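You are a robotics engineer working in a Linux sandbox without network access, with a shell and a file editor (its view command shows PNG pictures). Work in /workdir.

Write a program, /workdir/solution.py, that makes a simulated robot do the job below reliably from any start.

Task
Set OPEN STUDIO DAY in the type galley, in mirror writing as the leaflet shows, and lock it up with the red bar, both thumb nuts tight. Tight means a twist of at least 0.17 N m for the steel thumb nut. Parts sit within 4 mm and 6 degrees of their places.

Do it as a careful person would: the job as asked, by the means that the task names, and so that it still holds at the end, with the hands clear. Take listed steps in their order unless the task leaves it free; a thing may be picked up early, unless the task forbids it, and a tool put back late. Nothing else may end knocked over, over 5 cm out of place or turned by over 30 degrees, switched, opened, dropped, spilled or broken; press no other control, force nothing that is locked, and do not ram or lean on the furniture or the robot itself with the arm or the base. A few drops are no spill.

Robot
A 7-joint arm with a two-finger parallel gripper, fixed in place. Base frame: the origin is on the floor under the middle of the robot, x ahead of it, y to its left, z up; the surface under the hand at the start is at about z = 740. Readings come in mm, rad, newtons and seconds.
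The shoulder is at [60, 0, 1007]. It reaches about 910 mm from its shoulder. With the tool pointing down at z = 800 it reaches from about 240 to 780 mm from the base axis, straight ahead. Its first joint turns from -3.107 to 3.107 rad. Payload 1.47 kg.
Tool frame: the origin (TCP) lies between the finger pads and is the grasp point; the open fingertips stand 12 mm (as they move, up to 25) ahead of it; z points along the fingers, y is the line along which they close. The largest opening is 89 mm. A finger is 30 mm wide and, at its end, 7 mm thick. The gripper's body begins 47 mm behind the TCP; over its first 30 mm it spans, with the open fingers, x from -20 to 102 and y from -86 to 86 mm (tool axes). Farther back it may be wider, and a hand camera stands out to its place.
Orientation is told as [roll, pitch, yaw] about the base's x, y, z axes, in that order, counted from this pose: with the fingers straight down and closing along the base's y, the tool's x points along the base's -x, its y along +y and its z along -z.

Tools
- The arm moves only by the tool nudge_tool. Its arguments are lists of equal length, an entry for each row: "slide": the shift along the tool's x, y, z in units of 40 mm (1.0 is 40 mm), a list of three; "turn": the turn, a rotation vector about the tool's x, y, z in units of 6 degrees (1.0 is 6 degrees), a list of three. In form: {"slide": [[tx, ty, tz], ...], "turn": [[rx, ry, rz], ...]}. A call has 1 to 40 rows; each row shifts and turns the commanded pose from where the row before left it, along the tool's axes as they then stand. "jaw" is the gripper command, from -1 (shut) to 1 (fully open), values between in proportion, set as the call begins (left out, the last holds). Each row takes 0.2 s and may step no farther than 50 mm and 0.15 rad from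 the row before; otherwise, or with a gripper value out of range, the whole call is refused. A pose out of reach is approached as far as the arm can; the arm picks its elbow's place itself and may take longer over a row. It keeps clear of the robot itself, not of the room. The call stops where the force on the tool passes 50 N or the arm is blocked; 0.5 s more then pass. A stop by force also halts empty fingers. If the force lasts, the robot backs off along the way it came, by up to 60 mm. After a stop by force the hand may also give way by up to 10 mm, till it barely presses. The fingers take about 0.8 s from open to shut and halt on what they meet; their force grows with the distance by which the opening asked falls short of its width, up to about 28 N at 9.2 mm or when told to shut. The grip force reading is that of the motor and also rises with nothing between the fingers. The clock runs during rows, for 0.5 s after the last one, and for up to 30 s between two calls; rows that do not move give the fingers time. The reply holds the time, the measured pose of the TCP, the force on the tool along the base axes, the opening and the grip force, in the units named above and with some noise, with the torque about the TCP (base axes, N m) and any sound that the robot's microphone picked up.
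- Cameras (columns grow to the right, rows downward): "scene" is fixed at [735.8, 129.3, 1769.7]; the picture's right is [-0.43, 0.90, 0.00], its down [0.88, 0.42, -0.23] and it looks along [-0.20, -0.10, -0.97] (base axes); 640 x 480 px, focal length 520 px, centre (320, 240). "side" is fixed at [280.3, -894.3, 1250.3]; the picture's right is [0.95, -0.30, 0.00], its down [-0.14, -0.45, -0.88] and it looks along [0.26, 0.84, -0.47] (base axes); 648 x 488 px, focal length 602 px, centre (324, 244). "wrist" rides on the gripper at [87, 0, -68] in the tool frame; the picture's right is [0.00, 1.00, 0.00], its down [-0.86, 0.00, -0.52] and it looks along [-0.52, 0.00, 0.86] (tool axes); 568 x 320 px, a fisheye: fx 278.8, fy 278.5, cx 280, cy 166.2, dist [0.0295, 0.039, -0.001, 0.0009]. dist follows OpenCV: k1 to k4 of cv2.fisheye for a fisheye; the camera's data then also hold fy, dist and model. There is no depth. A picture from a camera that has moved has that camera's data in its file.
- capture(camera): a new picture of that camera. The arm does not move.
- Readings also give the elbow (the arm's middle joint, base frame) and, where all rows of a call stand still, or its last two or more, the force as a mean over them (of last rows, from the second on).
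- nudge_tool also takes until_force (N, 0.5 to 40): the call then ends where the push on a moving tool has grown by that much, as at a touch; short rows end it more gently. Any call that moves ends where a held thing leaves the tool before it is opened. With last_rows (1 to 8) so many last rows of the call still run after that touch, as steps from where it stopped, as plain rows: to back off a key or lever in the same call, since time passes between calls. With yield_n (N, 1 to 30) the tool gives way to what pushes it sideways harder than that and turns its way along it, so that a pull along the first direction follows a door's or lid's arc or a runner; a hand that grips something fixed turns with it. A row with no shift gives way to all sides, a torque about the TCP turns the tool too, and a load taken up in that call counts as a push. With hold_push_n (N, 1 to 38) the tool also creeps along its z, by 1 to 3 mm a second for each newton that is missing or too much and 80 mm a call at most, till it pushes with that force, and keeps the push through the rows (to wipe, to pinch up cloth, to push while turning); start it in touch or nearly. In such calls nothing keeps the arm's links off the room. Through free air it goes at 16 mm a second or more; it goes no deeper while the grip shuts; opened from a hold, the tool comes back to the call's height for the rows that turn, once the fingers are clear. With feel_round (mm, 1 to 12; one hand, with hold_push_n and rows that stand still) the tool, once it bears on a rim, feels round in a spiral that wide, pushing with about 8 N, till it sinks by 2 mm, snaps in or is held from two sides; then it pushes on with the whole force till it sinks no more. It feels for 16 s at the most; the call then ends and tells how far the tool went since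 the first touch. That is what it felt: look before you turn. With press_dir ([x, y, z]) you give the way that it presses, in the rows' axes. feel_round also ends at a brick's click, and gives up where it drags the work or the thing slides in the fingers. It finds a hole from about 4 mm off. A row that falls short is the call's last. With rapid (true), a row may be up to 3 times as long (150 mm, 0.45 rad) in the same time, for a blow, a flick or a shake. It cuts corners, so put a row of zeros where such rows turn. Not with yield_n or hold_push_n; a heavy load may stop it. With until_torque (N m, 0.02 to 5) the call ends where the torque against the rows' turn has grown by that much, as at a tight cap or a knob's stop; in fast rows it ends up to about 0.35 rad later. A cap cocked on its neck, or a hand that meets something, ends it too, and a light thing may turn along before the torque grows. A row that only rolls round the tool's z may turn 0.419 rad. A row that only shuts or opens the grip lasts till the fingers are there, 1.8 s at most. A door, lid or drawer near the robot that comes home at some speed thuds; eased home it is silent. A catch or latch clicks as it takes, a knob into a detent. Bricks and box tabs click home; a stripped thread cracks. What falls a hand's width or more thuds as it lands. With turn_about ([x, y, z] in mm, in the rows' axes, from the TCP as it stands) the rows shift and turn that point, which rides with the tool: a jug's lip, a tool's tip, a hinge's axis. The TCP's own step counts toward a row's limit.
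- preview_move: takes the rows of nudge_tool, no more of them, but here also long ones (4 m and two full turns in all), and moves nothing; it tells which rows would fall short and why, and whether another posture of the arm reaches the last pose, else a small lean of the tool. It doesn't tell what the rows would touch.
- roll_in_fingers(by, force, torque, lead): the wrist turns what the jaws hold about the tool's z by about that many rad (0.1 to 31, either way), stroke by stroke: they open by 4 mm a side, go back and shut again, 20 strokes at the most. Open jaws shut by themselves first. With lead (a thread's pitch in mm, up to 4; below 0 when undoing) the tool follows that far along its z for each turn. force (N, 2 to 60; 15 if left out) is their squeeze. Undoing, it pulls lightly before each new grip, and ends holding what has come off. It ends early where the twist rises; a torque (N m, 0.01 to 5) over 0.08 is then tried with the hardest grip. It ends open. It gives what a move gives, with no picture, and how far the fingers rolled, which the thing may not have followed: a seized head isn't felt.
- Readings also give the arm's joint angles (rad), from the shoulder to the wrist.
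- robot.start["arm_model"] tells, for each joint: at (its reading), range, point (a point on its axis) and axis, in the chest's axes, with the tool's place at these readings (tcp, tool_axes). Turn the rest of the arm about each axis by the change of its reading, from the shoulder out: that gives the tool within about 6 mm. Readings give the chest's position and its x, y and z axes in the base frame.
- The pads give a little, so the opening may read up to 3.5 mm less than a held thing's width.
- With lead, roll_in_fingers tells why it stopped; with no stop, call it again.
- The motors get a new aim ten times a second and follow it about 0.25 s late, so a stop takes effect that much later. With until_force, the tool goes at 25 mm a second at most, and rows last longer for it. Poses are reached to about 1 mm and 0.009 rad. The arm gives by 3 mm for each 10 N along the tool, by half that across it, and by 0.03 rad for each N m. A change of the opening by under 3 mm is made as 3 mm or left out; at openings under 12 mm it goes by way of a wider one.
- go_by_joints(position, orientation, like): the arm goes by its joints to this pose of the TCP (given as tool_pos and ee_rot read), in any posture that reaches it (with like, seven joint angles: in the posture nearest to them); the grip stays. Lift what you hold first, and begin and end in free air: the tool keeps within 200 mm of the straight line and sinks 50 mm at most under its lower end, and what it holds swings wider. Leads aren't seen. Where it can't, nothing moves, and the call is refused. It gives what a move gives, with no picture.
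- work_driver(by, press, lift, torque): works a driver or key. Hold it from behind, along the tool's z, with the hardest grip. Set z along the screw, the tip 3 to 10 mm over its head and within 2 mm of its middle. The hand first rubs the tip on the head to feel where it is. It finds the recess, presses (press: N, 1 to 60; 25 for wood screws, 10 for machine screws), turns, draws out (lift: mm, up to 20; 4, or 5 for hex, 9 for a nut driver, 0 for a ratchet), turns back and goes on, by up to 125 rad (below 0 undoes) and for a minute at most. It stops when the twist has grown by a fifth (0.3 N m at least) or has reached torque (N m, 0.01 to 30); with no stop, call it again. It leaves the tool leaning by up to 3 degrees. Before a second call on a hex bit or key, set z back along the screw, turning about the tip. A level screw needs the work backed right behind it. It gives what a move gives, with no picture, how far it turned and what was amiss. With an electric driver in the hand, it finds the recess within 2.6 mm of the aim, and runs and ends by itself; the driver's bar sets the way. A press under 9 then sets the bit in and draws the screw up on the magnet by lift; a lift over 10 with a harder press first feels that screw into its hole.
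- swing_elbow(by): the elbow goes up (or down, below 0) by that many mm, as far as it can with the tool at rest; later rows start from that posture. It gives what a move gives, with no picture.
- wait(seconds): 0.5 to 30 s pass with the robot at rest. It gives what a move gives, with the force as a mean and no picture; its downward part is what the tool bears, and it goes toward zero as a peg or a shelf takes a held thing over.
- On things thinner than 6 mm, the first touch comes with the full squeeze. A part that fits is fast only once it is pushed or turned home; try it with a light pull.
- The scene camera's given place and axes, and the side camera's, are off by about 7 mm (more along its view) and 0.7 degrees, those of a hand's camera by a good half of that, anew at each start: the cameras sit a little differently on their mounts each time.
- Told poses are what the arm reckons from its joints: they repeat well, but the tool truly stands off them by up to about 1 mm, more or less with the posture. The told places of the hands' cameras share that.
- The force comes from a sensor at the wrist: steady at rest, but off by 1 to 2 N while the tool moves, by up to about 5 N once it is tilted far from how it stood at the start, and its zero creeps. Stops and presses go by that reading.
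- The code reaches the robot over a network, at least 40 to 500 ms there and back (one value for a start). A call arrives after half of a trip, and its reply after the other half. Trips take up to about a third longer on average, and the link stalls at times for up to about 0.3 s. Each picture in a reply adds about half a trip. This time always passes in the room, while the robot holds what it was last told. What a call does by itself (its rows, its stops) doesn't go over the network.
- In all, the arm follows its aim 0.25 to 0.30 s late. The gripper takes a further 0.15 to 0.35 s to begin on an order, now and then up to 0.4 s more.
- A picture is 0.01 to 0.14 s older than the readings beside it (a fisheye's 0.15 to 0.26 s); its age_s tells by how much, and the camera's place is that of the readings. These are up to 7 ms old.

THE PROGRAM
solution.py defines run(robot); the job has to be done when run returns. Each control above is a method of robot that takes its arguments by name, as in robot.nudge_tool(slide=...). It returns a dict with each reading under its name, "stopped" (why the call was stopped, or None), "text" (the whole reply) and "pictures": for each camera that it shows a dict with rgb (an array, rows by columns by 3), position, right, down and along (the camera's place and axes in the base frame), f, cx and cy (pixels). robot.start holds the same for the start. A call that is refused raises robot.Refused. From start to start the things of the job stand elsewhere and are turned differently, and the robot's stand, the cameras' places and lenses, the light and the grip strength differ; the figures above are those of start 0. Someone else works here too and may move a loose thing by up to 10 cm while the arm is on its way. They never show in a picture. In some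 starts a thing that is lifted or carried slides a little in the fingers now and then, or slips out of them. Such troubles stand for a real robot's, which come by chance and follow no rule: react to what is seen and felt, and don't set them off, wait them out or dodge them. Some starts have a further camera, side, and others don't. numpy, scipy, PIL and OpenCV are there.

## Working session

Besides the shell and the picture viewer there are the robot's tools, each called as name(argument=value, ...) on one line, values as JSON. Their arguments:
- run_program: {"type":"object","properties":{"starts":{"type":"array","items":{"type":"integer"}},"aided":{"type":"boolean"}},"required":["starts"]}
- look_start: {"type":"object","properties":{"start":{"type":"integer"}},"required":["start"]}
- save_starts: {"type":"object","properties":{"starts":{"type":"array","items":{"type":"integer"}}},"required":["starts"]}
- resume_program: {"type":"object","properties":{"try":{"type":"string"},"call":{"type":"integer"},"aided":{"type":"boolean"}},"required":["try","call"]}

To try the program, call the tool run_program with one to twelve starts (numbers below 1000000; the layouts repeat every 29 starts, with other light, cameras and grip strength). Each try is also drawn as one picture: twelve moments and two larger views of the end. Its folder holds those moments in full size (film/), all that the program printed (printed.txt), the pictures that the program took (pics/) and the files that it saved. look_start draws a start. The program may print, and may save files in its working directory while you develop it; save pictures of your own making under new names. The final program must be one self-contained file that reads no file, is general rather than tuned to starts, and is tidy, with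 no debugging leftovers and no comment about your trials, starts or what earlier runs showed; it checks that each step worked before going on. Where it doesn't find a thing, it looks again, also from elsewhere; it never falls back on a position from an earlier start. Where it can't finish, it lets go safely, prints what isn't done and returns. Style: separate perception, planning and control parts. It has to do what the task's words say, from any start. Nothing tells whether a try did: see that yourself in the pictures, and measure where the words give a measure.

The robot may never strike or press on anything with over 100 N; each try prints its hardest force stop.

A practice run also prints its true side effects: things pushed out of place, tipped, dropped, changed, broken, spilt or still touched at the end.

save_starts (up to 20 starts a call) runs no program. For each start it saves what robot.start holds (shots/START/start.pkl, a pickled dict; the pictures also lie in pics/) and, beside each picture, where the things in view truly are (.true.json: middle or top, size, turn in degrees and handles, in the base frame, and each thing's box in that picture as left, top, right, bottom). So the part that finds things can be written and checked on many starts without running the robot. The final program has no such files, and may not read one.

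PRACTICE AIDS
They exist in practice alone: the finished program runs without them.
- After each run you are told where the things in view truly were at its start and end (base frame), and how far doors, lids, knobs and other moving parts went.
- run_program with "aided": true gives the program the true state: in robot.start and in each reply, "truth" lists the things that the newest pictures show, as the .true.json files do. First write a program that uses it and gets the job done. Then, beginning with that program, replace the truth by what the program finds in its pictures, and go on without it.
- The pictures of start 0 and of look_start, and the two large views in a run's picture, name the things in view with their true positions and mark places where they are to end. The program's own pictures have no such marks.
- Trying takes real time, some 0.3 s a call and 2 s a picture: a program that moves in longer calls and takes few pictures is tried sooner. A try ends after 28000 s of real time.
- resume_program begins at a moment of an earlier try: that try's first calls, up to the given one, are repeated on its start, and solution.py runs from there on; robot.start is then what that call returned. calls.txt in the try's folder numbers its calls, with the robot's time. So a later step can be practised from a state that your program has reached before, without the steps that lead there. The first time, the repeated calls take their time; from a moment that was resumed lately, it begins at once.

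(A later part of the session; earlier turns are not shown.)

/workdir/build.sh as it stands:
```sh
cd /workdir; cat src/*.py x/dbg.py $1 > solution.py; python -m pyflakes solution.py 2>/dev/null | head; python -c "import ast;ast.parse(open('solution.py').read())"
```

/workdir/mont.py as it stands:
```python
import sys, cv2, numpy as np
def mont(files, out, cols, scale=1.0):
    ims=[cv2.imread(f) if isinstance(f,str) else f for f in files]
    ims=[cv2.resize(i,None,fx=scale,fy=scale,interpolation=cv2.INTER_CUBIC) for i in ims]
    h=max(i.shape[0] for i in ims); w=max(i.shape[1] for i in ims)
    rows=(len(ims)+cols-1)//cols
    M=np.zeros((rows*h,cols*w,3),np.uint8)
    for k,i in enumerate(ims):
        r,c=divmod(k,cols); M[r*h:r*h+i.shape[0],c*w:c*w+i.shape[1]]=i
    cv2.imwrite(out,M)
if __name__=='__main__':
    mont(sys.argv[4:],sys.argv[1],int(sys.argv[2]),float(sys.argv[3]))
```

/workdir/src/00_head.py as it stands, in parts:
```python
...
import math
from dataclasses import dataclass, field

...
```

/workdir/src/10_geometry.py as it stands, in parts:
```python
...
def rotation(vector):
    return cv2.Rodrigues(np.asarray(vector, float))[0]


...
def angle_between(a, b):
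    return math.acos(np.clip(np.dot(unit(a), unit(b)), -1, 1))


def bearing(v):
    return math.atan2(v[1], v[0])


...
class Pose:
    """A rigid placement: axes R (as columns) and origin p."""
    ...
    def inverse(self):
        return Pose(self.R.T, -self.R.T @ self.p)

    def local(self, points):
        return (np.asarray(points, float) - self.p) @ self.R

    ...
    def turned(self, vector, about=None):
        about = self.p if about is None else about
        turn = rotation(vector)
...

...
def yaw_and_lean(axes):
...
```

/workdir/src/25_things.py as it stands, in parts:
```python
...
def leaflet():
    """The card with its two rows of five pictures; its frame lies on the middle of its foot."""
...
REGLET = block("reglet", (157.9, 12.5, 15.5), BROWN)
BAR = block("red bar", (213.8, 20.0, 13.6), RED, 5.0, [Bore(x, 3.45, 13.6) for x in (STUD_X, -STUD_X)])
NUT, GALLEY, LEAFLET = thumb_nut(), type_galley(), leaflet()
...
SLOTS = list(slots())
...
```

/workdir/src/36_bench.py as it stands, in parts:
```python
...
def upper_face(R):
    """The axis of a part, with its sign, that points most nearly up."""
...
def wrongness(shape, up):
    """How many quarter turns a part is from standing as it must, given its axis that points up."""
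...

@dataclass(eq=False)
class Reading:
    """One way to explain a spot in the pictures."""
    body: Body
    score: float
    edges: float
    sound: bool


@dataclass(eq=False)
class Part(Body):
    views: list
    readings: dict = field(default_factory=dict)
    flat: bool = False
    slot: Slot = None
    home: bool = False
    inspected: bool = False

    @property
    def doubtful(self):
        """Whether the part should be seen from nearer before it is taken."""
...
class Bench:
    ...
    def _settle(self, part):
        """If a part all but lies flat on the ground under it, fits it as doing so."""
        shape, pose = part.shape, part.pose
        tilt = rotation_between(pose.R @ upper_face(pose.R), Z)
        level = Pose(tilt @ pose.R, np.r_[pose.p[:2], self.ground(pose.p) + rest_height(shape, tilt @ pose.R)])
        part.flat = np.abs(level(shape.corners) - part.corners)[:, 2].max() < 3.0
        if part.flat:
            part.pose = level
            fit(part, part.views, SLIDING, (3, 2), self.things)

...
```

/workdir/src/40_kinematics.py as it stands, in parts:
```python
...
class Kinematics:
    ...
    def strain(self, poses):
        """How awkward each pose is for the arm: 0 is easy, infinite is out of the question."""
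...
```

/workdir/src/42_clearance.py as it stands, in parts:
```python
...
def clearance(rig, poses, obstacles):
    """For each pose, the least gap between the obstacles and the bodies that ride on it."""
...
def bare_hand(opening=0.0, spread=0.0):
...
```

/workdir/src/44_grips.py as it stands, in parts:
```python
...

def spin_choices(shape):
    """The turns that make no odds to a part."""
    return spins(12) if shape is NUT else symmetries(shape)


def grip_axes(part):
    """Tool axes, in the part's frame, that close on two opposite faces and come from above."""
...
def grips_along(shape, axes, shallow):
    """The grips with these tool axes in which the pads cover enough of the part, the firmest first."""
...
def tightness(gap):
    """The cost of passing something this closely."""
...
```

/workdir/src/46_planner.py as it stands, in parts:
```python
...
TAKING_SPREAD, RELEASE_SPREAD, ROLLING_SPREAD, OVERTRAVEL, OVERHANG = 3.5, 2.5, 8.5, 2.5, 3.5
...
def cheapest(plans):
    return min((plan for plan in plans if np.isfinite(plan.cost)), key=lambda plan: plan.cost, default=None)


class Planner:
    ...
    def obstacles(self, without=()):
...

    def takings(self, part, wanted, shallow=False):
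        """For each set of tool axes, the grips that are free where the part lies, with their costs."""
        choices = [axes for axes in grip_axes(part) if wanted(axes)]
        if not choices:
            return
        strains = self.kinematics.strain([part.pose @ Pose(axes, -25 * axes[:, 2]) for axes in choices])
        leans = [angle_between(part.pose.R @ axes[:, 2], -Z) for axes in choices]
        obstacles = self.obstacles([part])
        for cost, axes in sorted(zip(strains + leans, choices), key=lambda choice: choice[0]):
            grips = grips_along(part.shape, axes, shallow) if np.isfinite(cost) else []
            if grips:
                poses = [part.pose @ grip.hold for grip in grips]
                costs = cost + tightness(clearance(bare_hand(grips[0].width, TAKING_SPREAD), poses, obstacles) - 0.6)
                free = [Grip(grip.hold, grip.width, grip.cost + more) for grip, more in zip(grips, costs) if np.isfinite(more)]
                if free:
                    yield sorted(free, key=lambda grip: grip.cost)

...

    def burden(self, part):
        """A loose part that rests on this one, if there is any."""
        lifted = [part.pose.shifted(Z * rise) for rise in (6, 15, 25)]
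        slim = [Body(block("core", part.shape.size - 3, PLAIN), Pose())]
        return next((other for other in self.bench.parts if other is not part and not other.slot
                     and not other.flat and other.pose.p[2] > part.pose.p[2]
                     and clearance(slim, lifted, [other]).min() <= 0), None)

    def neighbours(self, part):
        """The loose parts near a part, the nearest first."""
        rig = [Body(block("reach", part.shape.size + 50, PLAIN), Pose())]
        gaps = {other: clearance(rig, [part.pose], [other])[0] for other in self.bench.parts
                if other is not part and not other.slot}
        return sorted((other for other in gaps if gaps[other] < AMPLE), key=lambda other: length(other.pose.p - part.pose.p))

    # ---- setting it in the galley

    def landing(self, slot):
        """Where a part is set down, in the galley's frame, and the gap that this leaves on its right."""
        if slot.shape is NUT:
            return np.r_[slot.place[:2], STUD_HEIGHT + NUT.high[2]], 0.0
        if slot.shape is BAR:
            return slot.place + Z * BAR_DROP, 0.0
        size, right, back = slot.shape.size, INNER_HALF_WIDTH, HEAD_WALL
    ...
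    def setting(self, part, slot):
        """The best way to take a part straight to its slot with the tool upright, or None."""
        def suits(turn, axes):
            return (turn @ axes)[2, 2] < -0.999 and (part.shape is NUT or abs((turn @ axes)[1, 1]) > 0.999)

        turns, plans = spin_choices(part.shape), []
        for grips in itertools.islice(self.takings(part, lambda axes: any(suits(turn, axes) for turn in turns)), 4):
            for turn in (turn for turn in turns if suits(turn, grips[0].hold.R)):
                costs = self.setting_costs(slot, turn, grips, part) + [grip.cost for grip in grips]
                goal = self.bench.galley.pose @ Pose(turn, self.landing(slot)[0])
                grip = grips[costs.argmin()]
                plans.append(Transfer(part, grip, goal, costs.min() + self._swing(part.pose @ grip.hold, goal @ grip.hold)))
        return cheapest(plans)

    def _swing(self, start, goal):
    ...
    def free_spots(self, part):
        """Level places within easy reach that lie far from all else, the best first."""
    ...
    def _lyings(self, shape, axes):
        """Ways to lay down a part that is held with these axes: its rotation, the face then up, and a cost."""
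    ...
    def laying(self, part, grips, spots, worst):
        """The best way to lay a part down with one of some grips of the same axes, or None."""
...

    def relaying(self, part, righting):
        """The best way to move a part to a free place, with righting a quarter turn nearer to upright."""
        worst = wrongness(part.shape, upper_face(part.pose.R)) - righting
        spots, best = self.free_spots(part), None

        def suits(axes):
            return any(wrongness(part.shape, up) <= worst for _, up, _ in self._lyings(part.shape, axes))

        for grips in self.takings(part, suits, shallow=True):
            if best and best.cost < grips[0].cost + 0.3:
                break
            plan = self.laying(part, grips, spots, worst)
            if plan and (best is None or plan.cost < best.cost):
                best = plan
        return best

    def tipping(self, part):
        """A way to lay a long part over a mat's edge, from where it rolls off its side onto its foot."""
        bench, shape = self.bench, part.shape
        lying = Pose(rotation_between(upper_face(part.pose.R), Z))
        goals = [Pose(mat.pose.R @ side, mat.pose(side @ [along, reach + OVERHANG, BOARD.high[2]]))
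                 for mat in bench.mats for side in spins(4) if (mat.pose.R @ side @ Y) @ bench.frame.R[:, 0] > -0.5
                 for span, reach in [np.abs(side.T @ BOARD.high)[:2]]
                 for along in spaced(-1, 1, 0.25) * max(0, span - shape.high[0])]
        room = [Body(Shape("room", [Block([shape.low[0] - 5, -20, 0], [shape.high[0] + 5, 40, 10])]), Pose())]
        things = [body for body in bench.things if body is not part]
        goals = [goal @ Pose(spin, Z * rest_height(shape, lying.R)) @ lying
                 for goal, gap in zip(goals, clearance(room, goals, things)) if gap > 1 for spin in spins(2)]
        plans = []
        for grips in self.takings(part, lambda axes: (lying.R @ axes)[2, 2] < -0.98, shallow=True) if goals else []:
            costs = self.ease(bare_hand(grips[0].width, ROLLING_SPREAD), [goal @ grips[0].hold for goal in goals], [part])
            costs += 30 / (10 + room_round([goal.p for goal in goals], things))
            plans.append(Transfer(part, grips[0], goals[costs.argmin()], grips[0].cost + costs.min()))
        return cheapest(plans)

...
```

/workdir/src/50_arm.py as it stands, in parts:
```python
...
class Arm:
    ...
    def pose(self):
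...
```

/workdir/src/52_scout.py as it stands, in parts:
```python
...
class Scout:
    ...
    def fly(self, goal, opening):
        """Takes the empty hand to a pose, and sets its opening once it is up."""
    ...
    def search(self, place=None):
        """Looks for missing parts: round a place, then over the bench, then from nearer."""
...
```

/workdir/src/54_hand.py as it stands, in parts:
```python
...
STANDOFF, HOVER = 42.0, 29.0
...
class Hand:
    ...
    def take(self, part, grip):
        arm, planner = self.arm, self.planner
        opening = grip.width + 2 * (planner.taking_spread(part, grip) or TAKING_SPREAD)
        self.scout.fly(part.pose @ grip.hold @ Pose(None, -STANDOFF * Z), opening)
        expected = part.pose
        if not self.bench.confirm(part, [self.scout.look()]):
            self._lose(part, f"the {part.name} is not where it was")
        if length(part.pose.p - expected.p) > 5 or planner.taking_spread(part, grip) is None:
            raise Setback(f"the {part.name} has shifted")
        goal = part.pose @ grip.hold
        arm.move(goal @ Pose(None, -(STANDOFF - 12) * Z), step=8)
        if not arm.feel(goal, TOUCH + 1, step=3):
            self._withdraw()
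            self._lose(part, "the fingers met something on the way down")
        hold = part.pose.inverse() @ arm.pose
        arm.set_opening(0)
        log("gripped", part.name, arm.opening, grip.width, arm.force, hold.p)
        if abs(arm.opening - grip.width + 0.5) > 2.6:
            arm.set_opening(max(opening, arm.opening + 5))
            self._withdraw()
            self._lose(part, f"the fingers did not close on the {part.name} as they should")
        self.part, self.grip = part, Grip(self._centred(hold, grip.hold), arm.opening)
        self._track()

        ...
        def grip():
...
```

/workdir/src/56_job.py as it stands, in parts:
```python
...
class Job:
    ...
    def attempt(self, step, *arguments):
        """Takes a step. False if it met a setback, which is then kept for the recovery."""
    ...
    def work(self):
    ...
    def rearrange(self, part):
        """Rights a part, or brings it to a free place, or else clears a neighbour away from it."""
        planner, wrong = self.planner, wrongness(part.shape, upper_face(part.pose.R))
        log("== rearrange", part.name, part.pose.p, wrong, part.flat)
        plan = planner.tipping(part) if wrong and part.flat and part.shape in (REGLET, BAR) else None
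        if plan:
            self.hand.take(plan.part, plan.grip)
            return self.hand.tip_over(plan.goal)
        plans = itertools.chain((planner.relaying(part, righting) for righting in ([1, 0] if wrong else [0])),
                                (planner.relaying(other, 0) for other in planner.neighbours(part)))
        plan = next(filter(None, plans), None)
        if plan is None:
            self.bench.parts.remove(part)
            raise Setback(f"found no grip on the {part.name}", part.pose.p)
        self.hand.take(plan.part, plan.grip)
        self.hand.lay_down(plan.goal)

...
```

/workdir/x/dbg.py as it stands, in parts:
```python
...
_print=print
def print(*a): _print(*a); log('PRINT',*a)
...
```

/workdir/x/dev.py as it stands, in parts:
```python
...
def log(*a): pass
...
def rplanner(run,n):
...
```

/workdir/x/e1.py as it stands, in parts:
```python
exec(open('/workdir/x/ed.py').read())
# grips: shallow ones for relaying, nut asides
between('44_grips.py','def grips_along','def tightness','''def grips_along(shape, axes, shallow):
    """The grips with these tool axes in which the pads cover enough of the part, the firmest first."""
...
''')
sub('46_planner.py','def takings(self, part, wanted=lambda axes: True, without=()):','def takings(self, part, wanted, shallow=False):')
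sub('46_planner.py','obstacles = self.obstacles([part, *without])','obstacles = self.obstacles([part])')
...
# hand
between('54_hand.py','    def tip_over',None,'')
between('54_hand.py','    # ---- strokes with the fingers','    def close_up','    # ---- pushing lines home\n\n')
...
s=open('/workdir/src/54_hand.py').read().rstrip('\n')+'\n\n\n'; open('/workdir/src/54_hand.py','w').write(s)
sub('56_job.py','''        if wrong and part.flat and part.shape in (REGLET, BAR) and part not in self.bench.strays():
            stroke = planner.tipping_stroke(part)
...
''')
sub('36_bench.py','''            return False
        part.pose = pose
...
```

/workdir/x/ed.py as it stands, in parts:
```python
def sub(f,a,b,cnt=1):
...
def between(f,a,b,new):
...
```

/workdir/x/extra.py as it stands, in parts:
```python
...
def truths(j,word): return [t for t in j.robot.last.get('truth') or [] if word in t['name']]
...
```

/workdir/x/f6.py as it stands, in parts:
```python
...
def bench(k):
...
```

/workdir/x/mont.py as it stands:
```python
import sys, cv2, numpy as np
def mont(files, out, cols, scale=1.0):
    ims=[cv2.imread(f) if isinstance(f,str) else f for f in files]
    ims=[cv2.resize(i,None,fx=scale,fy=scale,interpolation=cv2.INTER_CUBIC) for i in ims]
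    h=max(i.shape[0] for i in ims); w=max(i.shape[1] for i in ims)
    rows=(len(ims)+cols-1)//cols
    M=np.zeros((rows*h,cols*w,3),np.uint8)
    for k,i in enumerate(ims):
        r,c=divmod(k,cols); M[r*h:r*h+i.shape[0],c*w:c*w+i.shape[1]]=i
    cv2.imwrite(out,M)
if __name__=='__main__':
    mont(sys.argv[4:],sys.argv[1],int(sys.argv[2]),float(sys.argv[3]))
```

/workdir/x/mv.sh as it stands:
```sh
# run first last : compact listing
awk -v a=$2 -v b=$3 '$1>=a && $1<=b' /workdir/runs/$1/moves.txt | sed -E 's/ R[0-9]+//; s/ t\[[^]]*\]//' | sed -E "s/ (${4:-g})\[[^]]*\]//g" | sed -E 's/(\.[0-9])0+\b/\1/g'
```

```bash
cd /workdir && grep -n "view" runs/016_start28/log.txt | awk -F'[: ]' '$2>530 && $2<570' | tail -8 && cat > x/a6.py <<'E'
exec(open('/workdir/x/dev.py').read())
def show(plan,B):
    if not plan: print('  none'); return
    g=plan.grip; a=plan.part.pose@g.hold; b=plan.goal@g.hold
    print('  cost %.2f'%plan.cost,'hold',g.hold.p,'take',a.p,yaw_and_lean(a.R),'put',b.p,yaw_and_lean(b.R),'up',plan.goal.R[2])
import re
def lastview(run,call):
    return max(int(l.split()[3]) for l in open(f'/workdir/runs/{run}/log.txt') if l.split()[2:3]==['view'] and int(l.split()[0])<=call)
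for run,call,name in [('016_start28',537,'nut'),('016_start28',565,'nut'),('016_start19',124,'reglet'),('016_start24',122,'reglet'),('016_start2',256,'I')]:
    v,B,P=rplanner(run,lastview(run,call)); t=time.time()
    part=max([p for p in B.parts if p.name==name and not p.slot],key=lambda p:wrongness(p.shape,upper_face(p.pose.R)))
    print(run,name,part.pose.p,part.pose.R[2])
    if name=='reglet': show(P.tipping(part),B)
    else: show(P.relaying(part,1),B); show(P.relaying(part,0),B)
    print(time.time()-t)
E
python x/a6.py
```

```text
409:548 1191 view 95
411:555 1204 view 96
412:557 1209 view 97
413:559 1214 view 98
414:561 1228 view 99
415:563 1232 view 100
416:565 1236 view 101
420:568 1248 view 102
016_start28 nut [ 355.52 -570.49  750.2 ] [-0.  0. -1.]
  cost 4.79 hold [  4.51   9.61 -20.66] take [ 345.16 -572.8   770.85] (-2.922490195566854, array([ 0.19, -0.85,  0.  ])) put [ 382.7  -440.16  782.21] (-2.0099863051507167, array([-0.28,  0.13,  0.  ])) up [ 0.39  0.84 -0.38]
  cost 1.29 hold [  0.     0.   -19.51] take [ 355.52 -570.49  769.71] (-1.8752926443702558, array([0., 0., 0.])) put [ 376.29 -453.8   778.71] (3.0571838563473155, array([0., 0., 0.])) up [ 0. -0. -1.]
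6.917678117752075
016_start28 nut [ 377.18 -454.05  759.2 ] [ 0. -0. -1.]
  cost 4.78 hold [-10.02   3.5  -20.66] take [ 369.8  -461.67  779.85] (-2.3405855012814745, array([ 0.63, -0.61,  0.  ])) put [ 361.25 -454.66  782.21] (0.057043851083535366, array([ 0.02, -0.31,  0.  ])) up [-0.87  0.3  -0.38]
  cost 1.29 hold [  0.     0.   -19.51] take [ 377.18 -454.05  778.71] (-2.3405855012814745, array([0., 0., 0.])) put [ 376.29 -453.8   778.71] (0.3356552306151888, array([0., 0., 0.])) up [ 0. -0. -1.]
11.862713098526001
016_start19 reglet [361.18  87.93 746.51] [ 0. -1.  0.]
  cost 3.35 hold [-44.   -23.18   0.  ] take [317.23  85.77 769.68] (-3.092504254043137, array([0., 0., 0.])) put [ 541.01 -467.36  778.68] (0.025655665589748113, array([0., 0., 0.])) up [ 0. -1.  0.]
0.09506607055664062
016_start24 reglet [411.08  88.53 745.99] [-0.  1.  0.]
  cost 1.91 hold [ 0.   23.18  0.  ] take [411.08  88.53 769.17] (-3.1180236533818153, array([0., 0., 0.])) put [ 477.7  -492.14  778.17] (0.0003487221341987336, array([0., 0., 0.])) up [0. 1. 0.]
0.1320340633392334
016_start2 I [868.99 177.67 749.32] [0.01 0.04 1.  ]
  none
  none
0.15668964385986328
```

```bash
cd /workdir && cat > x/a5.py <<'E'
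exec(open('/workdir/x/dev.py').read())
v,B,P=rplanner('016_start2',53)
part=[p for p in B.parts if p.name=='I'][0]
print(part.pose.p,part.pose.R,B.table,[ (t['name'],t['centre'],t['tilt'],t['yaw']) for t in v.truth if 'letter i' in t['name'].lower()])
print('leaflet local',B.leaflet.pose.local(part.pose.p))
for axes in grip_axes(part):
    s=P.kinematics.strain([part.pose@Pose(axes,-25*axes[:,2])])[0]
    if np.isfinite(s):
        G=grips_along(part.shape,axes,True); poses=[part.pose@g.hold for g in G]; rig=bare_hand(G[0].width,TAKING_SPREAD)
        obs=P.obstacles([part]); c=np.array([clearance(rig,poses,[o]) for o in obs]); k=c.min(0).argmax()
        print((part.pose.R@axes)[:,2],(part.pose.R@axes)[:,0],G[0].width,'strain %.2f'%s,'best',c.min(0).max(),obs[c[:,k].argmin()].name)
E
python x/a5.py
```

```text
[868.99 177.67 749.32] [[ 0.26 -0.97  0.04]
 [ 0.97  0.25 -0.02]
 [ 0.01  0.04  1.  ]] 740.2920469722901 [('wood letter i sort', [869.0, 178.0, 752.0], 0, -104.0)]
leaflet local [312.6   25.43 -25.39]
[ 0.82 -0.21 -0.54] [-0.51  0.15 -0.84] 14.0 strain 0.53 best -40.20032039204554 mat
[ 0.72 -0.18 -0.67] [-0.65  0.18 -0.74] 14.0 strain 0.40 best -22.167167694083478 mat
[ 0.59 -0.14 -0.79] [-0.76  0.21 -0.61] 14.0 strain 0.15 best -6.442382616635729 D
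[ 0.59 -0.14 -0.79] [ 0.76 -0.21  0.61] 14.0 strain 0.15 best -0.09246757624864443 leaflet
[ 0.72 -0.18 -0.67] [ 0.65 -0.18  0.74] 14.0 strain 0.40 best -3.8456891826865913 leaflet
[ 0.82 -0.21 -0.54] [ 0.51 -0.15  0.84] 14.0 strain 0.53 best -10.42402330213632 leaflet
```

```bash
cd /workdir && cat > x/a5.py <<'E'
exec(open('/workdir/x/dev.py').read())
v,B,P=rplanner('016_start2',53)
part=[p for p in B.parts if p.name=='I'][0]; part.pose=Pose(rotation(Z*bearing(part.pose.R[:,0])),[869,178,751.8])
for skew in (0,0.26,-0.26,0.45,-0.45):
  pose=part.pose.turned(Z*skew)
  for axes in grip_axes(part):
    s=P.kinematics.strain([pose@Pose(axes,-25*axes[:,2])])[0]
    if np.isfinite(s):
        G=grips_along(part.shape,axes,True); poses=[pose@g.hold for g in G]; rig=bare_hand(G[0].width+31*abs(skew),TAKING_SPREAD)
        obs=P.obstacles([part]); c=np.array([clearance(rig,poses,[o]) for o in obs]); k=c.min(0).argmax()
        fixed=[i for i,o in enumerate(obs) if o not in B.parts]
        if c[fixed].min(0).max()>-2: print(skew,(pose.R@axes)[:,2],(pose.R@axes)[2,0]>0,G[0].width,'strain %.2f'%s,'best %.1f'%c.min(0).max(),obs[c[:,k].argmin()].name,'fixed only %.1f'%c[fixed].min(0).max())
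E
python x/a5.py
```

```text
0 [ 0.48 -0.13 -0.87] False 14.0 strain 0.70 best -1.7 leaflet fixed only 0.3
0 [ 0.48 -0.13 -0.87] True 14.0 strain 0.70 best 0.3 leaflet fixed only 0.3
0 [ 0.62 -0.16 -0.77] True 14.0 strain 0.15 best -0.7 leaflet fixed only -0.7
0.26 [ 0.5   0.   -0.87] False 14.0 strain 0.66 best -6.8 D fixed only 11.0
0.26 [ 0.5   0.   -0.87] True 14.0 strain 0.30 best 11.0 table fixed only 11.0
0.26 [ 0.64  0.   -0.77] True 14.0 strain 0.76 best 9.7 table fixed only 9.7
-0.26 [ 0.43  0.75 -0.5 ] True 40.0 strain 0.76 best 4.0 mat fixed only 4.0
0.45 [ 0.49  0.1  -0.87] True 14.0 strain 0.21 best 11.2 table fixed only 11.2
0.45 [ 0.63  0.12 -0.77] True 14.0 strain 1.06 best 9.9 table fixed only 9.9
-0.45 [ 0.42  0.49 -0.77] True 40.0 strain 0.42 best 10.6 table fixed only 10.6
-0.45 [ 0.5   0.58 -0.64] True 40.0 strain 0.23 best 9.7 table fixed only 9.7
-0.45 [ 0.56  0.66 -0.5 ] True 40.0 strain 0.29 best 4.0 mat fixed only 4.0
```

```bash
cd /workdir && cat > x/e2.py <<'E'
exec(open('/workdir/x/ed.py').read())
between('44_grips.py','@dataclass(eq=False)\nclass Grip','def spin_choices','''@dataclass(eq=False)
class Grip:
    """A way to hold a part: the tool's pose in the part's frame.

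    With a skew the hand comes down turned by that much, and the part turns to it as the fingers shut.
    """
    hold: Pose
    width: float
    cost: float = 0.0
    skew: float = 0.0

    def on(self, part):
        return part.pose.turned(Z * self.skew) @ self.hold

    def span(self, part):
        """How wide the part is between the fingers before they shut."""
        return np.ptp(part.corners @ self.on(part).R[:, 1]) if self.skew else self.width


''')
between('46_planner.py','    def takings(','    def burden','''    def takings(self, part, wanted, shallow=False, skews=(0,), without=()):
        """For each set of tool axes, the grips that are free where the part lies, with their costs."""
        choices = [Grip(Pose(axes, -25 * axes[:, 2]), 0, skew=skew) for axes in grip_axes(part) if wanted(axes) for skew in skews]
        if not choices:
            return
        poses, obstacles = [choice.on(part) for choice in choices], self.obstacles([part, *without])
        efforts = self.kinematics.strain(poses) + [angle_between(pose.R[:, 2], -Z) for pose in poses]
        for effort, choice in sorted(zip(efforts, choices), key=lambda pair: pair[0]):
            grips = grips_along(part.shape, choice.hold.R, shallow) if np.isfinite(effort) else []
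            grips = [replace(grip, skew=choice.skew) for grip in grips]
            if grips:
                gaps = clearance(bare_hand(grips[0].span(part), TAKING_SPREAD), [grip.on(part) for grip in grips], obstacles)
                free = [replace(grip, cost=grip.cost + effort + more) for grip, more in zip(grips, tightness(gaps - 0.6)) if np.isfinite(more)]
                if free:
                    yield sorted(free, key=lambda grip: grip.cost)

    def taking_spread(self, part, grip):
        """How far the fingers may stand off the part as they come down; None if they have no room."""
        for spread, least in ((9, 2.5), (6, 2), (4.5, 1.5), (TAKING_SPREAD, 0.5)):
            if clearance(bare_hand(grip.span(part), spread), [grip.on(part)], self.obstacles([part]))[0] > least:
                return spread
        return None

''')
between('46_planner.py','    def neighbours(','    # ---- setting it in','''    def blockers(self, part):
        """The loose parts that are in the way of the easiest grips on a part."""
        loose = [other for other in self.bench.parts if other is not part and not other.slot]
        for grip, *_ in itertools.islice(self.takings(part, lambda axes: True, True, without=loose), 4):
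            rig = bare_hand(grip.width, TAKING_SPREAD)
            yield from (other for other in loose if clearance(rig, [grip.on(part)], [other])[0] < 2)

''')
sub('46_planner.py','self._swing(part.pose @ grip.hold, goal @ grip.hold)','self._swing(grip.on(part), goal @ grip.hold)')
between('46_planner.py','    def relaying(','    def tipping','''    def relaying(self, part, righting):
        """The best way to move a part to a free place, with righting a quarter turn nearer to upright."""
        def suits(axes):
            return any(wrongness(shape, up) <= worst for _, up, _ in self._lyings(shape, axes))

        shape, spots, best = part.shape, self.free_spots(part), None
        worst = wrongness(shape, upper_face(part.pose.R)) - righting
        for skew in (0,) if shape in (NUT, REGLET, BAR) or righting else (0, 0.26, 0.45):
            for grips in self.takings(part, suits, True, {skew, -skew}):
                if best and best.cost < grips[0].cost + 0.3:
                    break
                best = cheapest([best, self.laying(part, grips, spots, worst)])
            if best:
                break
        return best

''')
sub('46_planner.py','for plan in plans if np.isfinite(plan.cost)','for plan in plans if plan and np.isfinite(plan.cost)')
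sub('00_head.py','dataclass, field','dataclass, field, replace')
sub('54_hand.py','opening = grip.width + 2 *','opening = grip.span(part) + 2 *')
sub('54_hand.py','fly(part.pose @ grip.hold @ Pose(None, -STANDOFF * Z), opening)','fly(grip.on(part) @ Pose(None, -STANDOFF * Z), opening)')
sub('54_hand.py','        goal = part.pose @ grip.hold\n','        goal = grip.on(part)\n')
sub('54_hand.py','hold = part.pose.inverse() @ arm.pose','hold = grip.hold @ goal.inverse() @ arm.pose')
sub('56_job.py','planner.neighbours(part)','planner.blockers(part)')
sub('36_bench.py','''        part.flat = np.abs(level(shape.corners) - part.corners)[:, 2].max() < 3.0
''','''        rises = (part.corners - level(shape.corners))[:, 2]
        part.flat = rises.min() > -5.0 and rises.max() < 3.0
''')
E
python x/e2.py && python x/a6.py && python x/mkres.py 016_start19 29 /dev/null && cat > x/b2.py <<'E'
def body(j):
    B=j.bench
    for p in B.parts:
        if p.slot and p.slot.line==0: p.home=False
    slot=SLOTS[5]
    for i in range(6):
        if slot not in B.empty_slots: break
        if j.setback: j.attempt(j.recover,getattr(j.setback,'place',None))
        else: j.attempt(j.advance,slot)
        _print(i,[(t['centre'],t['tilt']) for t in truths(j,'reglet')])
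E
python x/mkres.py 016_start19 29 x/b2.py && bash build.sh x/extra.py; sed -n 120,127p runs/016_start19/calls.txt
```

```text
016_start28 nut [ 355.52 -570.49  750.2 ] [-0.  0. -1.]
  cost 4.79 hold [  4.51   9.61 -20.66] take [ 345.16 -572.8   770.85] (-2.922490195566854, array([ 0.19, -0.85,  0.  ])) put [ 382.7  -440.16  782.21] (-2.0099863051507167, array([-0.28,  0.13,  0.  ])) up [ 0.39  0.84 -0.38]
  cost 1.29 hold [  0.     0.   -19.51] take [ 355.52 -570.49  769.71] (-1.8752926443702558, array([0., 0., 0.])) put [ 376.29 -453.8   778.71] (3.0571838563473155, array([0., 0., 0.])) up [ 0. -0. -1.]
6.63917350769043
016_start28 nut [ 377.18 -454.05  759.2 ] [ 0. -0. -1.]
  cost 4.78 hold [-10.02   3.5  -20.66] take [ 369.8  -461.67  779.85] (-2.3405855012814745, array([ 0.63, -0.61,  0.  ])) put [ 361.25 -454.66  782.21] (0.057043851083535366, array([ 0.02, -0.31,  0.  ])) up [-0.87  0.3  -0.38]
  cost 1.29 hold [  0.     0.   -19.51] take [ 377.18 -454.05  778.71] (-2.3405855012814745, array([0., 0., 0.])) put [ 376.29 -453.8   778.71] (0.3356552306151888, array([0., 0., 0.])) up [ 0. -0. -1.]
11.38428783416748
016_start19 reglet [361.18  87.93 746.51] [ 0. -1.  0.]
  cost 3.35 hold [-44.   -23.18   0.  ] take [317.23  85.77 769.68] (-3.092504254043137, array([0., 0., 0.])) put [ 541.01 -467.36  778.68] (0.025655665589748113, array([0., 0., 0.])) up [ 0. -1.  0.]
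0.09363102912902832
016_start24 reglet [411.08  88.53 745.99] [-0.  1.  0.]
  cost 1.91 hold [ 0.   23.18  0.  ] take [411.08  88.53 769.17] (-3.1180236533818153, array([0., 0., 0.])) put [ 477.7  -492.14  778.17] (0.0003487221341987336, array([0., 0., 0.])) up [0. 1. 0.]
0.1313784122467041
016_start2 I [868.99 177.67 749.32] [0.01 0.04 1.  ]
  none
  cost 2.39 hold [ 0.   14.07 24.36] take [856.29 180.66 774.25] (2.8801674045360532, array([-0.11, -0.47,  0.  ])) put [407.94 431.27 785.15] (1.963495408493621, array([-0.48, -0.2 ,  0.  ])) up [0. 0. 1.]
0.30844783782958984
120 236.4 s nudge_tool
121 236.6 s capture
122 238.7 s swing_elbow
123 244.8 s nudge_tool
124 245.1 s capture
125 248.4 s nudge_tool
126 251.6 s nudge_tool
127 252.8 s nudge_tool
```

resume_program(try="016_start19", call=124, aided=true)

```text
start 19: the program ran to its end; ended at 319 s after 36 calls; force stops 0; side effects: none; picture: runs/020_start19/film.png
truly, at the start (base frame, mm): type galley middle [517.0, -45.0, 753.0], turned -88.0 degrees; wood letter o sort middle [571.0, 114.0, 761.0], turned -153.0 degrees; wood letter p sort middle [597.0, 258.0, 761.0], turned 167.0 degrees; wood letter e sort middle [547.0, 197.0, 761.0], turned -127.0 degrees; wood letter n sort middle [504.0, 129.0, 761.0], turned -160.0 degrees; narrow spacing quad middle [355.0, -115.0, 748.0], turned 97.0 degrees; wood reglet middle [361.0, 88.0, 746.0], turned 3.0 degrees; wood letter s sort middle [462.0, 326.0, 761.0], turned 106.0 degrees; wood letter t sort middle [637.0, 148.0, 761.0], turned -54.0 degrees; wood letter u sort middle [500.0, 394.0, 756.0], turned 90.0 degrees; wood letter d sort middle [638.0, 352.0, 761.0], turned -23.0 degrees; wood letter i sort middle [756.0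, -342.0, 752.0], turned -128.0 degrees; wood letter o sort middle [552.0, -215.0, 761.0], turned -39.0 degrees; wood reglet middle [451.0, -286.0, 757.0], turned -89.0 degrees; wood letter d sort middle [600.0, -291.0, 761.0], turned -86.0 degrees; wood letter a sort middle [343.0, 364.0, 761.0], turned 14.0 degrees
truly, at the end (base frame, mm): type galley middle [517.0, -45.0, 753.0], turned -88.0 degrees; wood letter o sort middle [568.0, -108.0, 758.0], turned -88.0 degrees; wood letter p sort middle [568.0, -79.0, 758.0], turned -88.0 degrees; wood letter e sort middle [566.0, -53.0, 758.0], turned -88.0 degrees; wood letter n sort middle [566.0, -25.0, 758.0], turned -88.0 degrees; narrow spacing quad middle [559.0, 13.0, 754.0], turned 92.0 degrees; wood reglet middle [489.0, -451.0, 755.0], turned -169.0 degrees; wood letter s sort middle [462.0, 326.0, 761.0], turned 106.0 degrees; wood letter t sort middle [637.0, 148.0, 761.0], turned -54.0 degrees; wood letter u sort middle [500.0, 394.0, 756.0], turned 90.0 degrees; wood letter d sort middle [638.0, 352.0, 761.0], turned -23.0 degrees; wood letter i sort middle [756.0, -342.0, 752.0], turned -128.0 degrees; wood letter o sort middle [552.0, -215.0, 761.0], turned -39.0 degrees; wood reglet middle [515.0, -45.0, 754.0], turned -88.0 degrees; wood letter d sort middle [600.0, -291.0, 761.0], turned -86.0 degrees; wood letter a sort middle [343.0, 364.0, 761.0], turned 14.0 degrees
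Setback: the reglet slipped out.
0 [([361.0, 88.0, 746.0], 90), ([451.0, -286.0, 757.0], 0)]
1 [([489.0, -451.0, 755.0], 90), ([451.0, -286.0, 757.0], 0)]
2 [([489.0, -451.0, 755.0], 90), ([515.0, -45.0, 754.0], 0)]
```

```bash
cd /workdir && cat runs/020_start19/log.txt | cut -c1-200; bash x/mv.sh 020_start19 1 14 'g'
```

```text
0 245 == slot 5 reglet [361.18 87.93 746.51] None
0 245 == rearrange reglet [361.18 87.93 746.51] 1 True
1 247 untwist [1.04 -0.50 -0.93 2.78 -0.58 0.77 -0.87]
6 254 view 1
6 254 confirm reglet True 0.83 68.00 0.89 1846.13 (1.16 0.005)
9 261 gripped reglet 15.90 15.50 [0.170 -0.130 0.62] [-43.57 -23.29 0.23]
11 262 STOP nudge_tool stopped in row 23: the held thing left the tool; the commanded pose is  now the measured one 
11 268 PRINT Setback: the reglet slipped out.
14 274 view 2
16 279 view 3
18 285 view 4
18 285 confirm wide quad True 0.83 205.00 0.65 8157.49 (0.33 0.005)
18 285 confirm reglet True 0.88 217.50 0.45 5382.21 (0.37 0.002)
18 285 confirm nut True 0.76 210.00 0.012 1869.95 (0.062 0.76)
18 285 == slot 5 reglet [451.02 -286.01 757.01] 0.70
21 294 view 5
21 294 confirm reglet True 0.81 92.00 0.72 1892.67 (0.97 0.002)
24 300 gripped reglet 12.80 12.50 [0.090 -0.170 0.58] [-0.062 0.31 23.59]
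28 306 view 6
28 306 held reglet 0.81 slid 0.81 56.00 [-0.008 0.000 0.99] [-0.000 -0.008 0.001]
28 306 galley 0.72 211.00 [-0.27 0.33] 0.003
28 306 room 7.21
30 309   settle [0.66 -0.081 -0.20] [0.002 0.000 0.001] 0.75
32 312   settle [-0.34 0.22 -0.003] [0.002 0.000 0.001] 0.44
33 315 down reglet -0.60 [0.044 0.64 -0.60] 1.55 TOUCH
36 318 view 7
36 318 galley 0.75 229.50 [-0.065 -0.167] 0.002
36 318 confirm reglet True 0.68 88.00 0.83 1898.40 (0.96 0.003)
36 318 set reglet [-0.91 -38.40 -0.000] 0.003
36 318 DONE real 306.24 cpu 4.23
1 247 nudge [358.3 55.8 831.6] r[0.0 0.0 -1.65] f[0.1 0.1 0.5] w23.2 j[1.04 -0.5 -0.93 2.78 -0.58 0.77 -0.87] n1 
2 249 nudge [376.3 -41.1 949.9] r[0.002 0.0 -1.65] f[0.1 -0.2 0.4] w23.2 j[0.85 -0.78 -0.83 2.53 -0.58 1.26 -1.1] n5 
3 251 go_by [376.5 -41.1 950.1] r[0.002 -0.002 -3.09] f[0.0 -0.3 0.9] w23.2 j[-0.122 -0.5 -0.005 2.56 -0.005 1.09 -0.173] n0 
4 253 nudge [316.6 86.3 813.5] r[0.003 0.0 -3.09] f[0.2 0.0 0.5] w23.2 j[0.098 -0.41 0.27 2.93 0.176 0.62 0.150] n5 
5 254 nudge [317.7 85.9 811.8] r[0.002 0.0 -3.09] f[0.0 0.0 0.5] w23.2 j[0.096 -0.39 0.27 2.92 0.175 0.6 0.148] n2 
7 256 nudge [318.9 86.1 799.8] r[0.002 0.002 -3.1] f[0.3 -0.2 0.5] w23.2 j[0.089 -0.34 0.28 2.93 0.173 0.54 0.161] n2 
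8 259 nudge [318.8 86.3 769.8] r[0.002 0.002 -3.1] f[0.1 -0.2 0.5] w23.2 j[0.070 -0.199 0.29 2.95 0.147 0.39 0.180] n11 
9 261 nudge [318.8 86.3 769.9] r[0.002 0.002 -3.1] f[0.1 -0.2 0.8] w15.9 j[0.070 -0.199 0.29 2.95 0.147 0.39 0.180] n1 
10 262 nudge [317.9 85.9 818.6] r[0.002 0.002 -3.1] f[0.2 0.2 0.4] w15.9 j[0.099 -0.42 0.26 2.92 0.176 0.64 0.155] n5 
11 268 nudge [541.1 -467.2 818.0] r[0.004 0.002 0.026] f[0.0 0.1 0.5] w0.0 j[-0.61 0.88 -0.25 1.19 0.22 1.1 2.24] n23 ['stopped in row 23']
12 269 nudge [541.1 -467.2 818.1] r[0.002 0.0 0.028] f[-0.1 0.2 0.5] w20.0 j[-0.61 0.88 -0.25 1.2 0.22 1.1 2.23] n1 
13 274 nudge [468.0 -436.4 896.1] r[0.002 0.25 2.33] f[-0.1 0.1 0.2] w20.0 j[-0.9 0.33 0.093 1.9 -0.051 0.65 0.030] n20 
```

```bash
cd /workdir && tail -2 runs/020_start19/calls.txt; cat > x/b2.py <<'E'
def body(j):
    B=j.bench
    for i in range(8):
        part=next((p for p in B.parts if p.shape is REGLET and not p.slot),None)
        if j.setback: j.attempt(j.recover,getattr(j.setback,'place',None))
        elif part is None: j.scout.search(B.frame([0,-400,0]))
        elif wrongness(REGLET,upper_face(part.pose.R)): j.attempt(j.rearrange,part)
        else:
            plan=j.planner.setting(part,SLOTS[12]); _print('setting',plan and plan.cost)
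            if plan: break
            j.attempt(j.rearrange,part)
        _print(i,[(t['centre'],t['tilt']) for t in truths(j,'reglet')])
E
python x/mkres.py 020_start19 7 x/b2.py && bash build.sh x/extra.py
```

```text
159 318.4 s nudge_tool
160 318.6 s capture
```

resume_program(try="020_start19", call=160, aided=true)

```text
start 19: the program ran to its end; ended at 444 s after 56 calls; force stops 0; side effects: none; picture: runs/021_start19/film.png
truly, at the start (base frame, mm): type galley middle [517.0, -45.0, 753.0], turned -88.0 degrees; wood letter o sort middle [571.0, 114.0, 761.0], turned -153.0 degrees; wood letter p sort middle [597.0, 258.0, 761.0], turned 167.0 degrees; wood letter e sort middle [547.0, 197.0, 761.0], turned -127.0 degrees; wood letter n sort middle [504.0, 129.0, 761.0], turned -160.0 degrees; narrow spacing quad middle [355.0, -115.0, 748.0], turned 97.0 degrees; wood reglet middle [361.0, 88.0, 746.0], turned 3.0 degrees; wood letter s sort middle [462.0, 326.0, 761.0], turned 106.0 degrees; wood letter t sort middle [637.0, 148.0, 761.0], turned -54.0 degrees; wood letter u sort middle [500.0, 394.0, 756.0], turned 90.0 degrees; wood letter d sort middle [638.0, 352.0, 761.0], turned -23.0 degrees; wood letter i sort middle [756.0, -342.0, 752.0], turned -128.0 degrees; wood letter o sort middle [552.0, -215.0, 761.0], turned -39.0 degrees; wood reglet middle [451.0, -286.0, 757.0], turned -89.0 degrees; wood letter d sort middle [600.0, -291.0, 761.0], turned -86.0 degrees; wood letter a sort middle [343.0, 364.0, 761.0], turned 14.0 degrees
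truly, at the end (base frame, mm): type galley middle [517.0, -45.0, 753.0], turned -88.0 degrees; wood letter o sort middle [568.0, -108.0, 758.0], turned -88.0 degrees; wood letter p sort middle [568.0, -79.0, 758.0], turned -88.0 degrees; wood letter e sort middle [566.0, -53.0, 758.0], turned -88.0 degrees; wood letter n sort middle [566.0, -25.0, 758.0], turned -88.0 degrees; narrow spacing quad middle [559.0, 13.0, 754.0], turned 92.0 degrees; wood reglet middle [476.0, 172.0, 757.0], turned 158.0 degrees; wood letter s sort middle [462.0, 326.0, 761.0], turned 106.0 degrees; wood letter t sort middle [637.0, 148.0, 761.0], turned -54.0 degrees; wood letter u sort middle [500.0, 394.0, 756.0], turned 90.0 degrees; wood letter d sort middle [638.0, 352.0, 761.0], turned -23.0 degrees; wood letter i sort middle [756.0, -342.0, 752.0], turned -128.0 degrees; wood letter o sort middle [552.0, -215.0, 761.0], turned -39.0 degrees; wood reglet middle [514.0, -45.0, 754.0], turned -88.0 degrees; wood letter d sort middle [600.0, -291.0, 761.0], turned -86.0 degrees; wood letter a sort middle [343.0, 364.0, 761.0], turned 14.0 degrees
Setback: the reglet is not where it was.
0 [([505.0, -535.0, 746.0], 90), ([514.0, -45.0, 754.0], 0)]
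1 [([505.0, -535.0, 746.0], 90), ([514.0, -45.0, 754.0], 0)]
2 [([498.0, -480.0, 748.0], 180), ([514.0, -45.0, 754.0], 0)]
setting None
3 [([476.0, 172.0, 757.0], 180), ([514.0, -45.0, 754.0], 0)]
setting 0.9786124179859153
```

```bash
cd /workdir && cat runs/021_start19/log.txt | cut -c1-200 | grep -v " view "; bash x/mv.sh 021_start19 1 14 'g' | cut -c1-130
```

```text
0 318 == rearrange reglet [489.63 -450.65 755.51] 1 True
3 328 confirm reglet True 0.33 84.00 -1.00 2247.79 (18.26 0.161)
3 328 PRINT Setback: the reglet is not where it was.
10 345 confirm red bar True 0.93 119.00 0.88 3957.40 (0.37 0.001)
10 345 confirm wide quad True 0.80 200.50 0.66 8084.91 (0.086 0.000)
10 345 confirm nut True 0.74 158.00 0.087 1450.35 (0.051 0.74)
10 345 == rearrange reglet [505.52 -535.16 746.51] 1 True
14 355 confirm reglet True 0.86 92.00 0.73 2318.42 (0.60 0.001)
17 362 gripped reglet 15.90 15.50 [-0.150 0.20 0.45] [0.66 24.69 0.25]
21 370 held reglet 0.84 slid 0.86 60.00 [-0.127 -0.000 -1.68] [-0.000 -0.010 0.001]
23 374   settle [-0.42 0.089 -1.99] [0.005 -0.002 -0.001] 0.40
33 394 confirm wide quad True 0.86 205.00 0.66 8149.95 (0.41 0.002)
33 394 confirm nut True 0.72 207.00 0.005 1852.66 (0.134 0.175)
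33 394 == rearrange reglet [498.73 -479.64 748.01] 0 True
35 400 confirm reglet True 0.93 92.00 0.68 1890.46 (0.75 0.000)
38 407 gripped reglet 12.80 12.50 [0.170 0.150 0.090] [0.95 0.143 28.29]
42 415 held reglet 0.85 slid 0.82 66.00 [0.086 0.000 0.086] [0.000 0.011 0.001]
50 432 untwist [-0.50 -0.50 0.97 2.66 0.80 0.55 1.94]
56 444 galley 0.81 703.00 [0.27 -0.46] 0.001
56 444 confirm narrow quad True 0.60 102.50 0.42 5049.46 (0.24 0.001)
56 444 confirm T False 0.76 86.00 0.73 1321.02 (4.92 0.010)
56 444 confirm Y True 0.82 168.00 0.76 2874.35 (0.140 0.005)
56 444 confirm S True 0.76 291.50 0.67 4918.06 (0.191 0.002)
56 444 confirm nut True 0.81 232.00 -0.025 1829.91 (0.066 0.102)
56 444 DONE real 124.15 cpu 8.74
1 320 nudge [513.9 -45.9 820.0] r[0.004 0.004 -1.54] f[0.0 -0.2 0.4] w34.0 j[-0.89 0.26 0.79 2.27 -0.28 0.7 -1.5] n1 
2 328 nudge [490.4 -451.1 822.3] r[-0.002 0.004 0.185] f[0.1 0.3 0.5] w34.0 j[-0.68 0.68 -0.168 1.51 0.124 0.96 2.08] n34 
4 330 nudge [490.2 -451.0 821.9] r[-0.002 0.004 0.185] f[0.1 0.3 0.3] w19.6 j[-0.68 0.68 -0.168 1.51 0.124 0.96 2.08] n1 
5 334 nudge [460.0 -418.8 897.0] r[0.002 0.25 2.33] f[-0.4 0.1 0.2] w20.0 j[-0.99 0.28 0.195 1.98 -0.091 0.64 0.061] n19 
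7 340 nudge [461.9 -415.0 896.7] r[-0.22 -0.28 -0.134] f[-0.4 0.2 0.4] w20.0 j[-0.64 0.24 -0.166 2.09 0.063 0.46 2.46] n20 
9 345 nudge [485.7 -445.4 903.8] r[0.003 0.002 2.33] f[-0.1 0.2 0.5] w20.0 j[-0.96 0.56 0.21 1.47 -0.124 1.12 0.072] n22 
11 350 nudge [485.5 -444.9 903.4] r[0.003 0.002 2.33] f[-0.2 0.0 0.4] w34.0 j[-0.96 0.56 0.21 1.48 -0.122 1.12 0.073] n1 
12 354 nudge [506.3 -535.2 815.2] r[-0.002 0.005 0.082] f[-0.3 0.5 -0.1] w34.0 j[-0.77 1.01 -0.21 0.96 0.187 1.19 2.11] n17 
13 355 nudge [506.1 -535.1 813.0] r[-0.002 0.003 0.085] f[0.1 0.3 0.3] w34.0 j[-0.77 1.01 -0.21 0.96 0.187 1.18 2.1] n2 
```

```bash
cd /workdir && grep -n "view" runs/016_start28/log.txt | awk -F'[: ]' '$2>528 && $2<540' | tail -3; sed -n 535,539p runs/016_start28/calls.txt; cat > x/b2.py <<'E'
def body(j):
    B=j.bench
    for p in B.parts:
        if p.slot: p.home=True
    j.work()
E
V=$(grep "view" runs/016_start28/log.txt | awk '$1<=537{v=$4}END{print v}'); echo $V; python x/mkres.py 016_start28 $V x/b2.py && bash build.sh x/extra.py
```

```text
401:533 1156 view 91
402:535 1161 view 92
403:537 1167 view 93
535 1161.4 s capture
536 1166.8 s nudge_tool
537 1167.0 s capture
538 1170.1 s nudge_tool
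539 1173.3 s nudge_tool
93
```

resume_program(try="016_start28", call=537, aided=true)

```text
start 28: the program ran to its end; ended at 1522 s after 114 calls; force stops 0; side effects: none; picture: runs/022_start28/film.png
truly, at the start (base frame, mm): type galley middle [521.0, -90.0, 753.0], turned -87.0 degrees; wood letter o sort middle [511.0, 128.0, 761.0], turned 69.0 degrees; wood letter p sort middle [626.0, 319.0, 761.0], turned 22.0 degrees; wood letter e sort middle [589.0, 67.0, 761.0], turned -4.0 degrees; wood letter n sort middle [393.0, 334.0, 761.0], turned 99.0 degrees; narrow spacing quad middle [373.0, -176.0, 748.0], turned 131.0 degrees; wood reglet middle [335.0, 149.0, 757.0], turned -124.0 degrees; wood letter s sort middle [311.0, 324.0, 756.0], turned -179.0 degrees; wood letter t sort middle [457.0, 66.0, 761.0], turned 148.0 degrees; wood letter u sort middle [575.0, 157.0, 761.0], turned -75.0 degrees; wood letter d sort middle [550.0, 294.0, 761.0], turned 107.0 degrees; wood letter i sort middle [594.0, -411.0, 761.0], turned -87.0 degrees; wood letter o sort middle [645.0, -279.0, 758.0], turned -73.0 degrees; wood reglet middle [445.0, -335.0, 757.0], turned -90.0 degrees; wood letter d sort middle [633.0, -342.0, 761.0], turned -87.0 degrees; wood letter a sort middle [518.0, 228.0, 761.0], turned -94.0 degrees
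truly, at the end (base frame, mm): type galley middle [521.0, -90.0, 753.0], turned -87.0 degrees; wood letter o sort middle [586.0, -151.0, 758.0], turned 93.0 degrees; wood letter p sort middle [585.0, -122.0, 758.0], turned -87.0 degrees; wood letter e sort middle [584.0, -96.0, 758.0], turned -87.0 degrees; wood letter n sort middle [582.0, -68.0, 758.0], turned 93.0 degrees; narrow spacing quad middle [580.0, -30.0, 754.0], turned 93.0 degrees; wood reglet middle [557.0, -88.0, 754.0], turned -87.0 degrees; wood letter s sort middle [534.0, -156.0, 758.0], turned 93.0 degrees; wood letter t sort middle [532.0, -129.0, 758.0], turned -87.0 degrees; wood letter u sort middle [531.0, -102.0, 758.0], turned -87.0 degrees; wood letter d sort middle [530.0, -72.0, 758.0], turned -87.0 degrees; wood letter i sort middle [529.0, -50.0, 758.0], turned -87.0 degrees; wood letter o sort middle [527.0, -27.0, 758.0], turned -87.0 degrees; wood reglet middle [504.0, -91.0, 754.0], turned -87.0 degrees; wood letter d sort middle [481.0, -157.0, 758.0], turned -87.0 degrees; wood letter a sort middle [479.0, -125.0, 758.0], turned -87.0 degrees
```

```bash
cd /workdir; ls runs | tail -3; cat runs/022_start28/printed.txt; cut -c1-190 runs/022_start28/log.txt | grep -v " view \| galley \|rolled" | head -70
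```

```text
020_start19
021_start19
022_start28
0 1167 SURVEY table 740.35 mount [81.91 -2.82 -65.59] missing {} real 878.67
0 1167 == slot 19 nut [355.52 -570.49 750.20] None
0 1167 == rearrange nut [355.52 -570.49 750.20] 2 True
4 1180 confirm nut True 0.61 93.00 0.34 508.45 (0.37 0.38)
7 1186 gripped nut 24.80 24.80 [-0.73 -0.20 0.43] [4.75 10.48 -21.30]
11 1194 held nut 0.51 slid 0.58 68.00 [-0.168 0.000 0.195] [0.000 -0.028 0.000]
27 1238 untwist [0.007 0.34 -0.89 2.26 0.64 0.37 2.07]
32 1254 == slot 19 nut [384.71 -442.50 760.19] None
32 1254 == rearrange nut [384.71 -442.50 760.19] 1 False
35 1262 confirm nut False 0.68 64.00 0.32 571.53 (0.194 0.61)
38 1270 gripped nut 24.10 24.80 [-0.040 -0.160 0.74] [-7.00 12.76 23.15]
42 1279 held nut 0.76 slid 0.76 44.00 [-0.148 0.000 -1.44] [0.000 0.008 -0.001]
48 1288 untwist [-1.95 1.10 0.99 1.47 -0.070 1.28 -1.93]
56 1309 == slot 19 nut [392.37 -437.98 759.20] 0.84
59 1323 confirm nut True 0.79 66.00 0.089 576.68 (0.30 0.006)
62 1329 gripped nut 24.80 24.80 [0.070 -0.150 0.75] [0.79 0.26 26.60]
66 1336 held nut 0.67 slid 0.67 63.00 [-0.036 0.000 -0.22] [-0.000 0.012 0.000]
66 1336 room 11.01
68 1339   settle [-0.39 -0.42 0.127] [0.003 -0.002 -0.000] 0.37
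69 1340 nut down 20.98 [-0.46 -0.50 7.28] [0.47 -0.42 26.33] TOUCH
73 1355 confirm nut True 0.84 69.00 0.29 81.14 (0.192 0.006)
108 1494 STOP roll_in_fingers the twist at the wrist rose to the torque asked for  
114 1522 confirm nut True 0.85 96.00 0.25 462.35 (0.158 0.032)
114 1522 confirm nut True 0.81 132.00 0.30 461.29 (0.37 0.24)
114 1522 END ((O [0.78 -0.000]) (P [1.03 -0.000]) (E [0.64 -0.000]) (N [0.90 -0.000]) (na [0.47 -0.000]) (re [-0.017 -0.000]) (S [1.24 -0.000]) (T [1.23 -0.000]) (U [1.08 -0.000]) (D [1.02 -
114 1522 DONE real 1261.01 cpu 31.81
```

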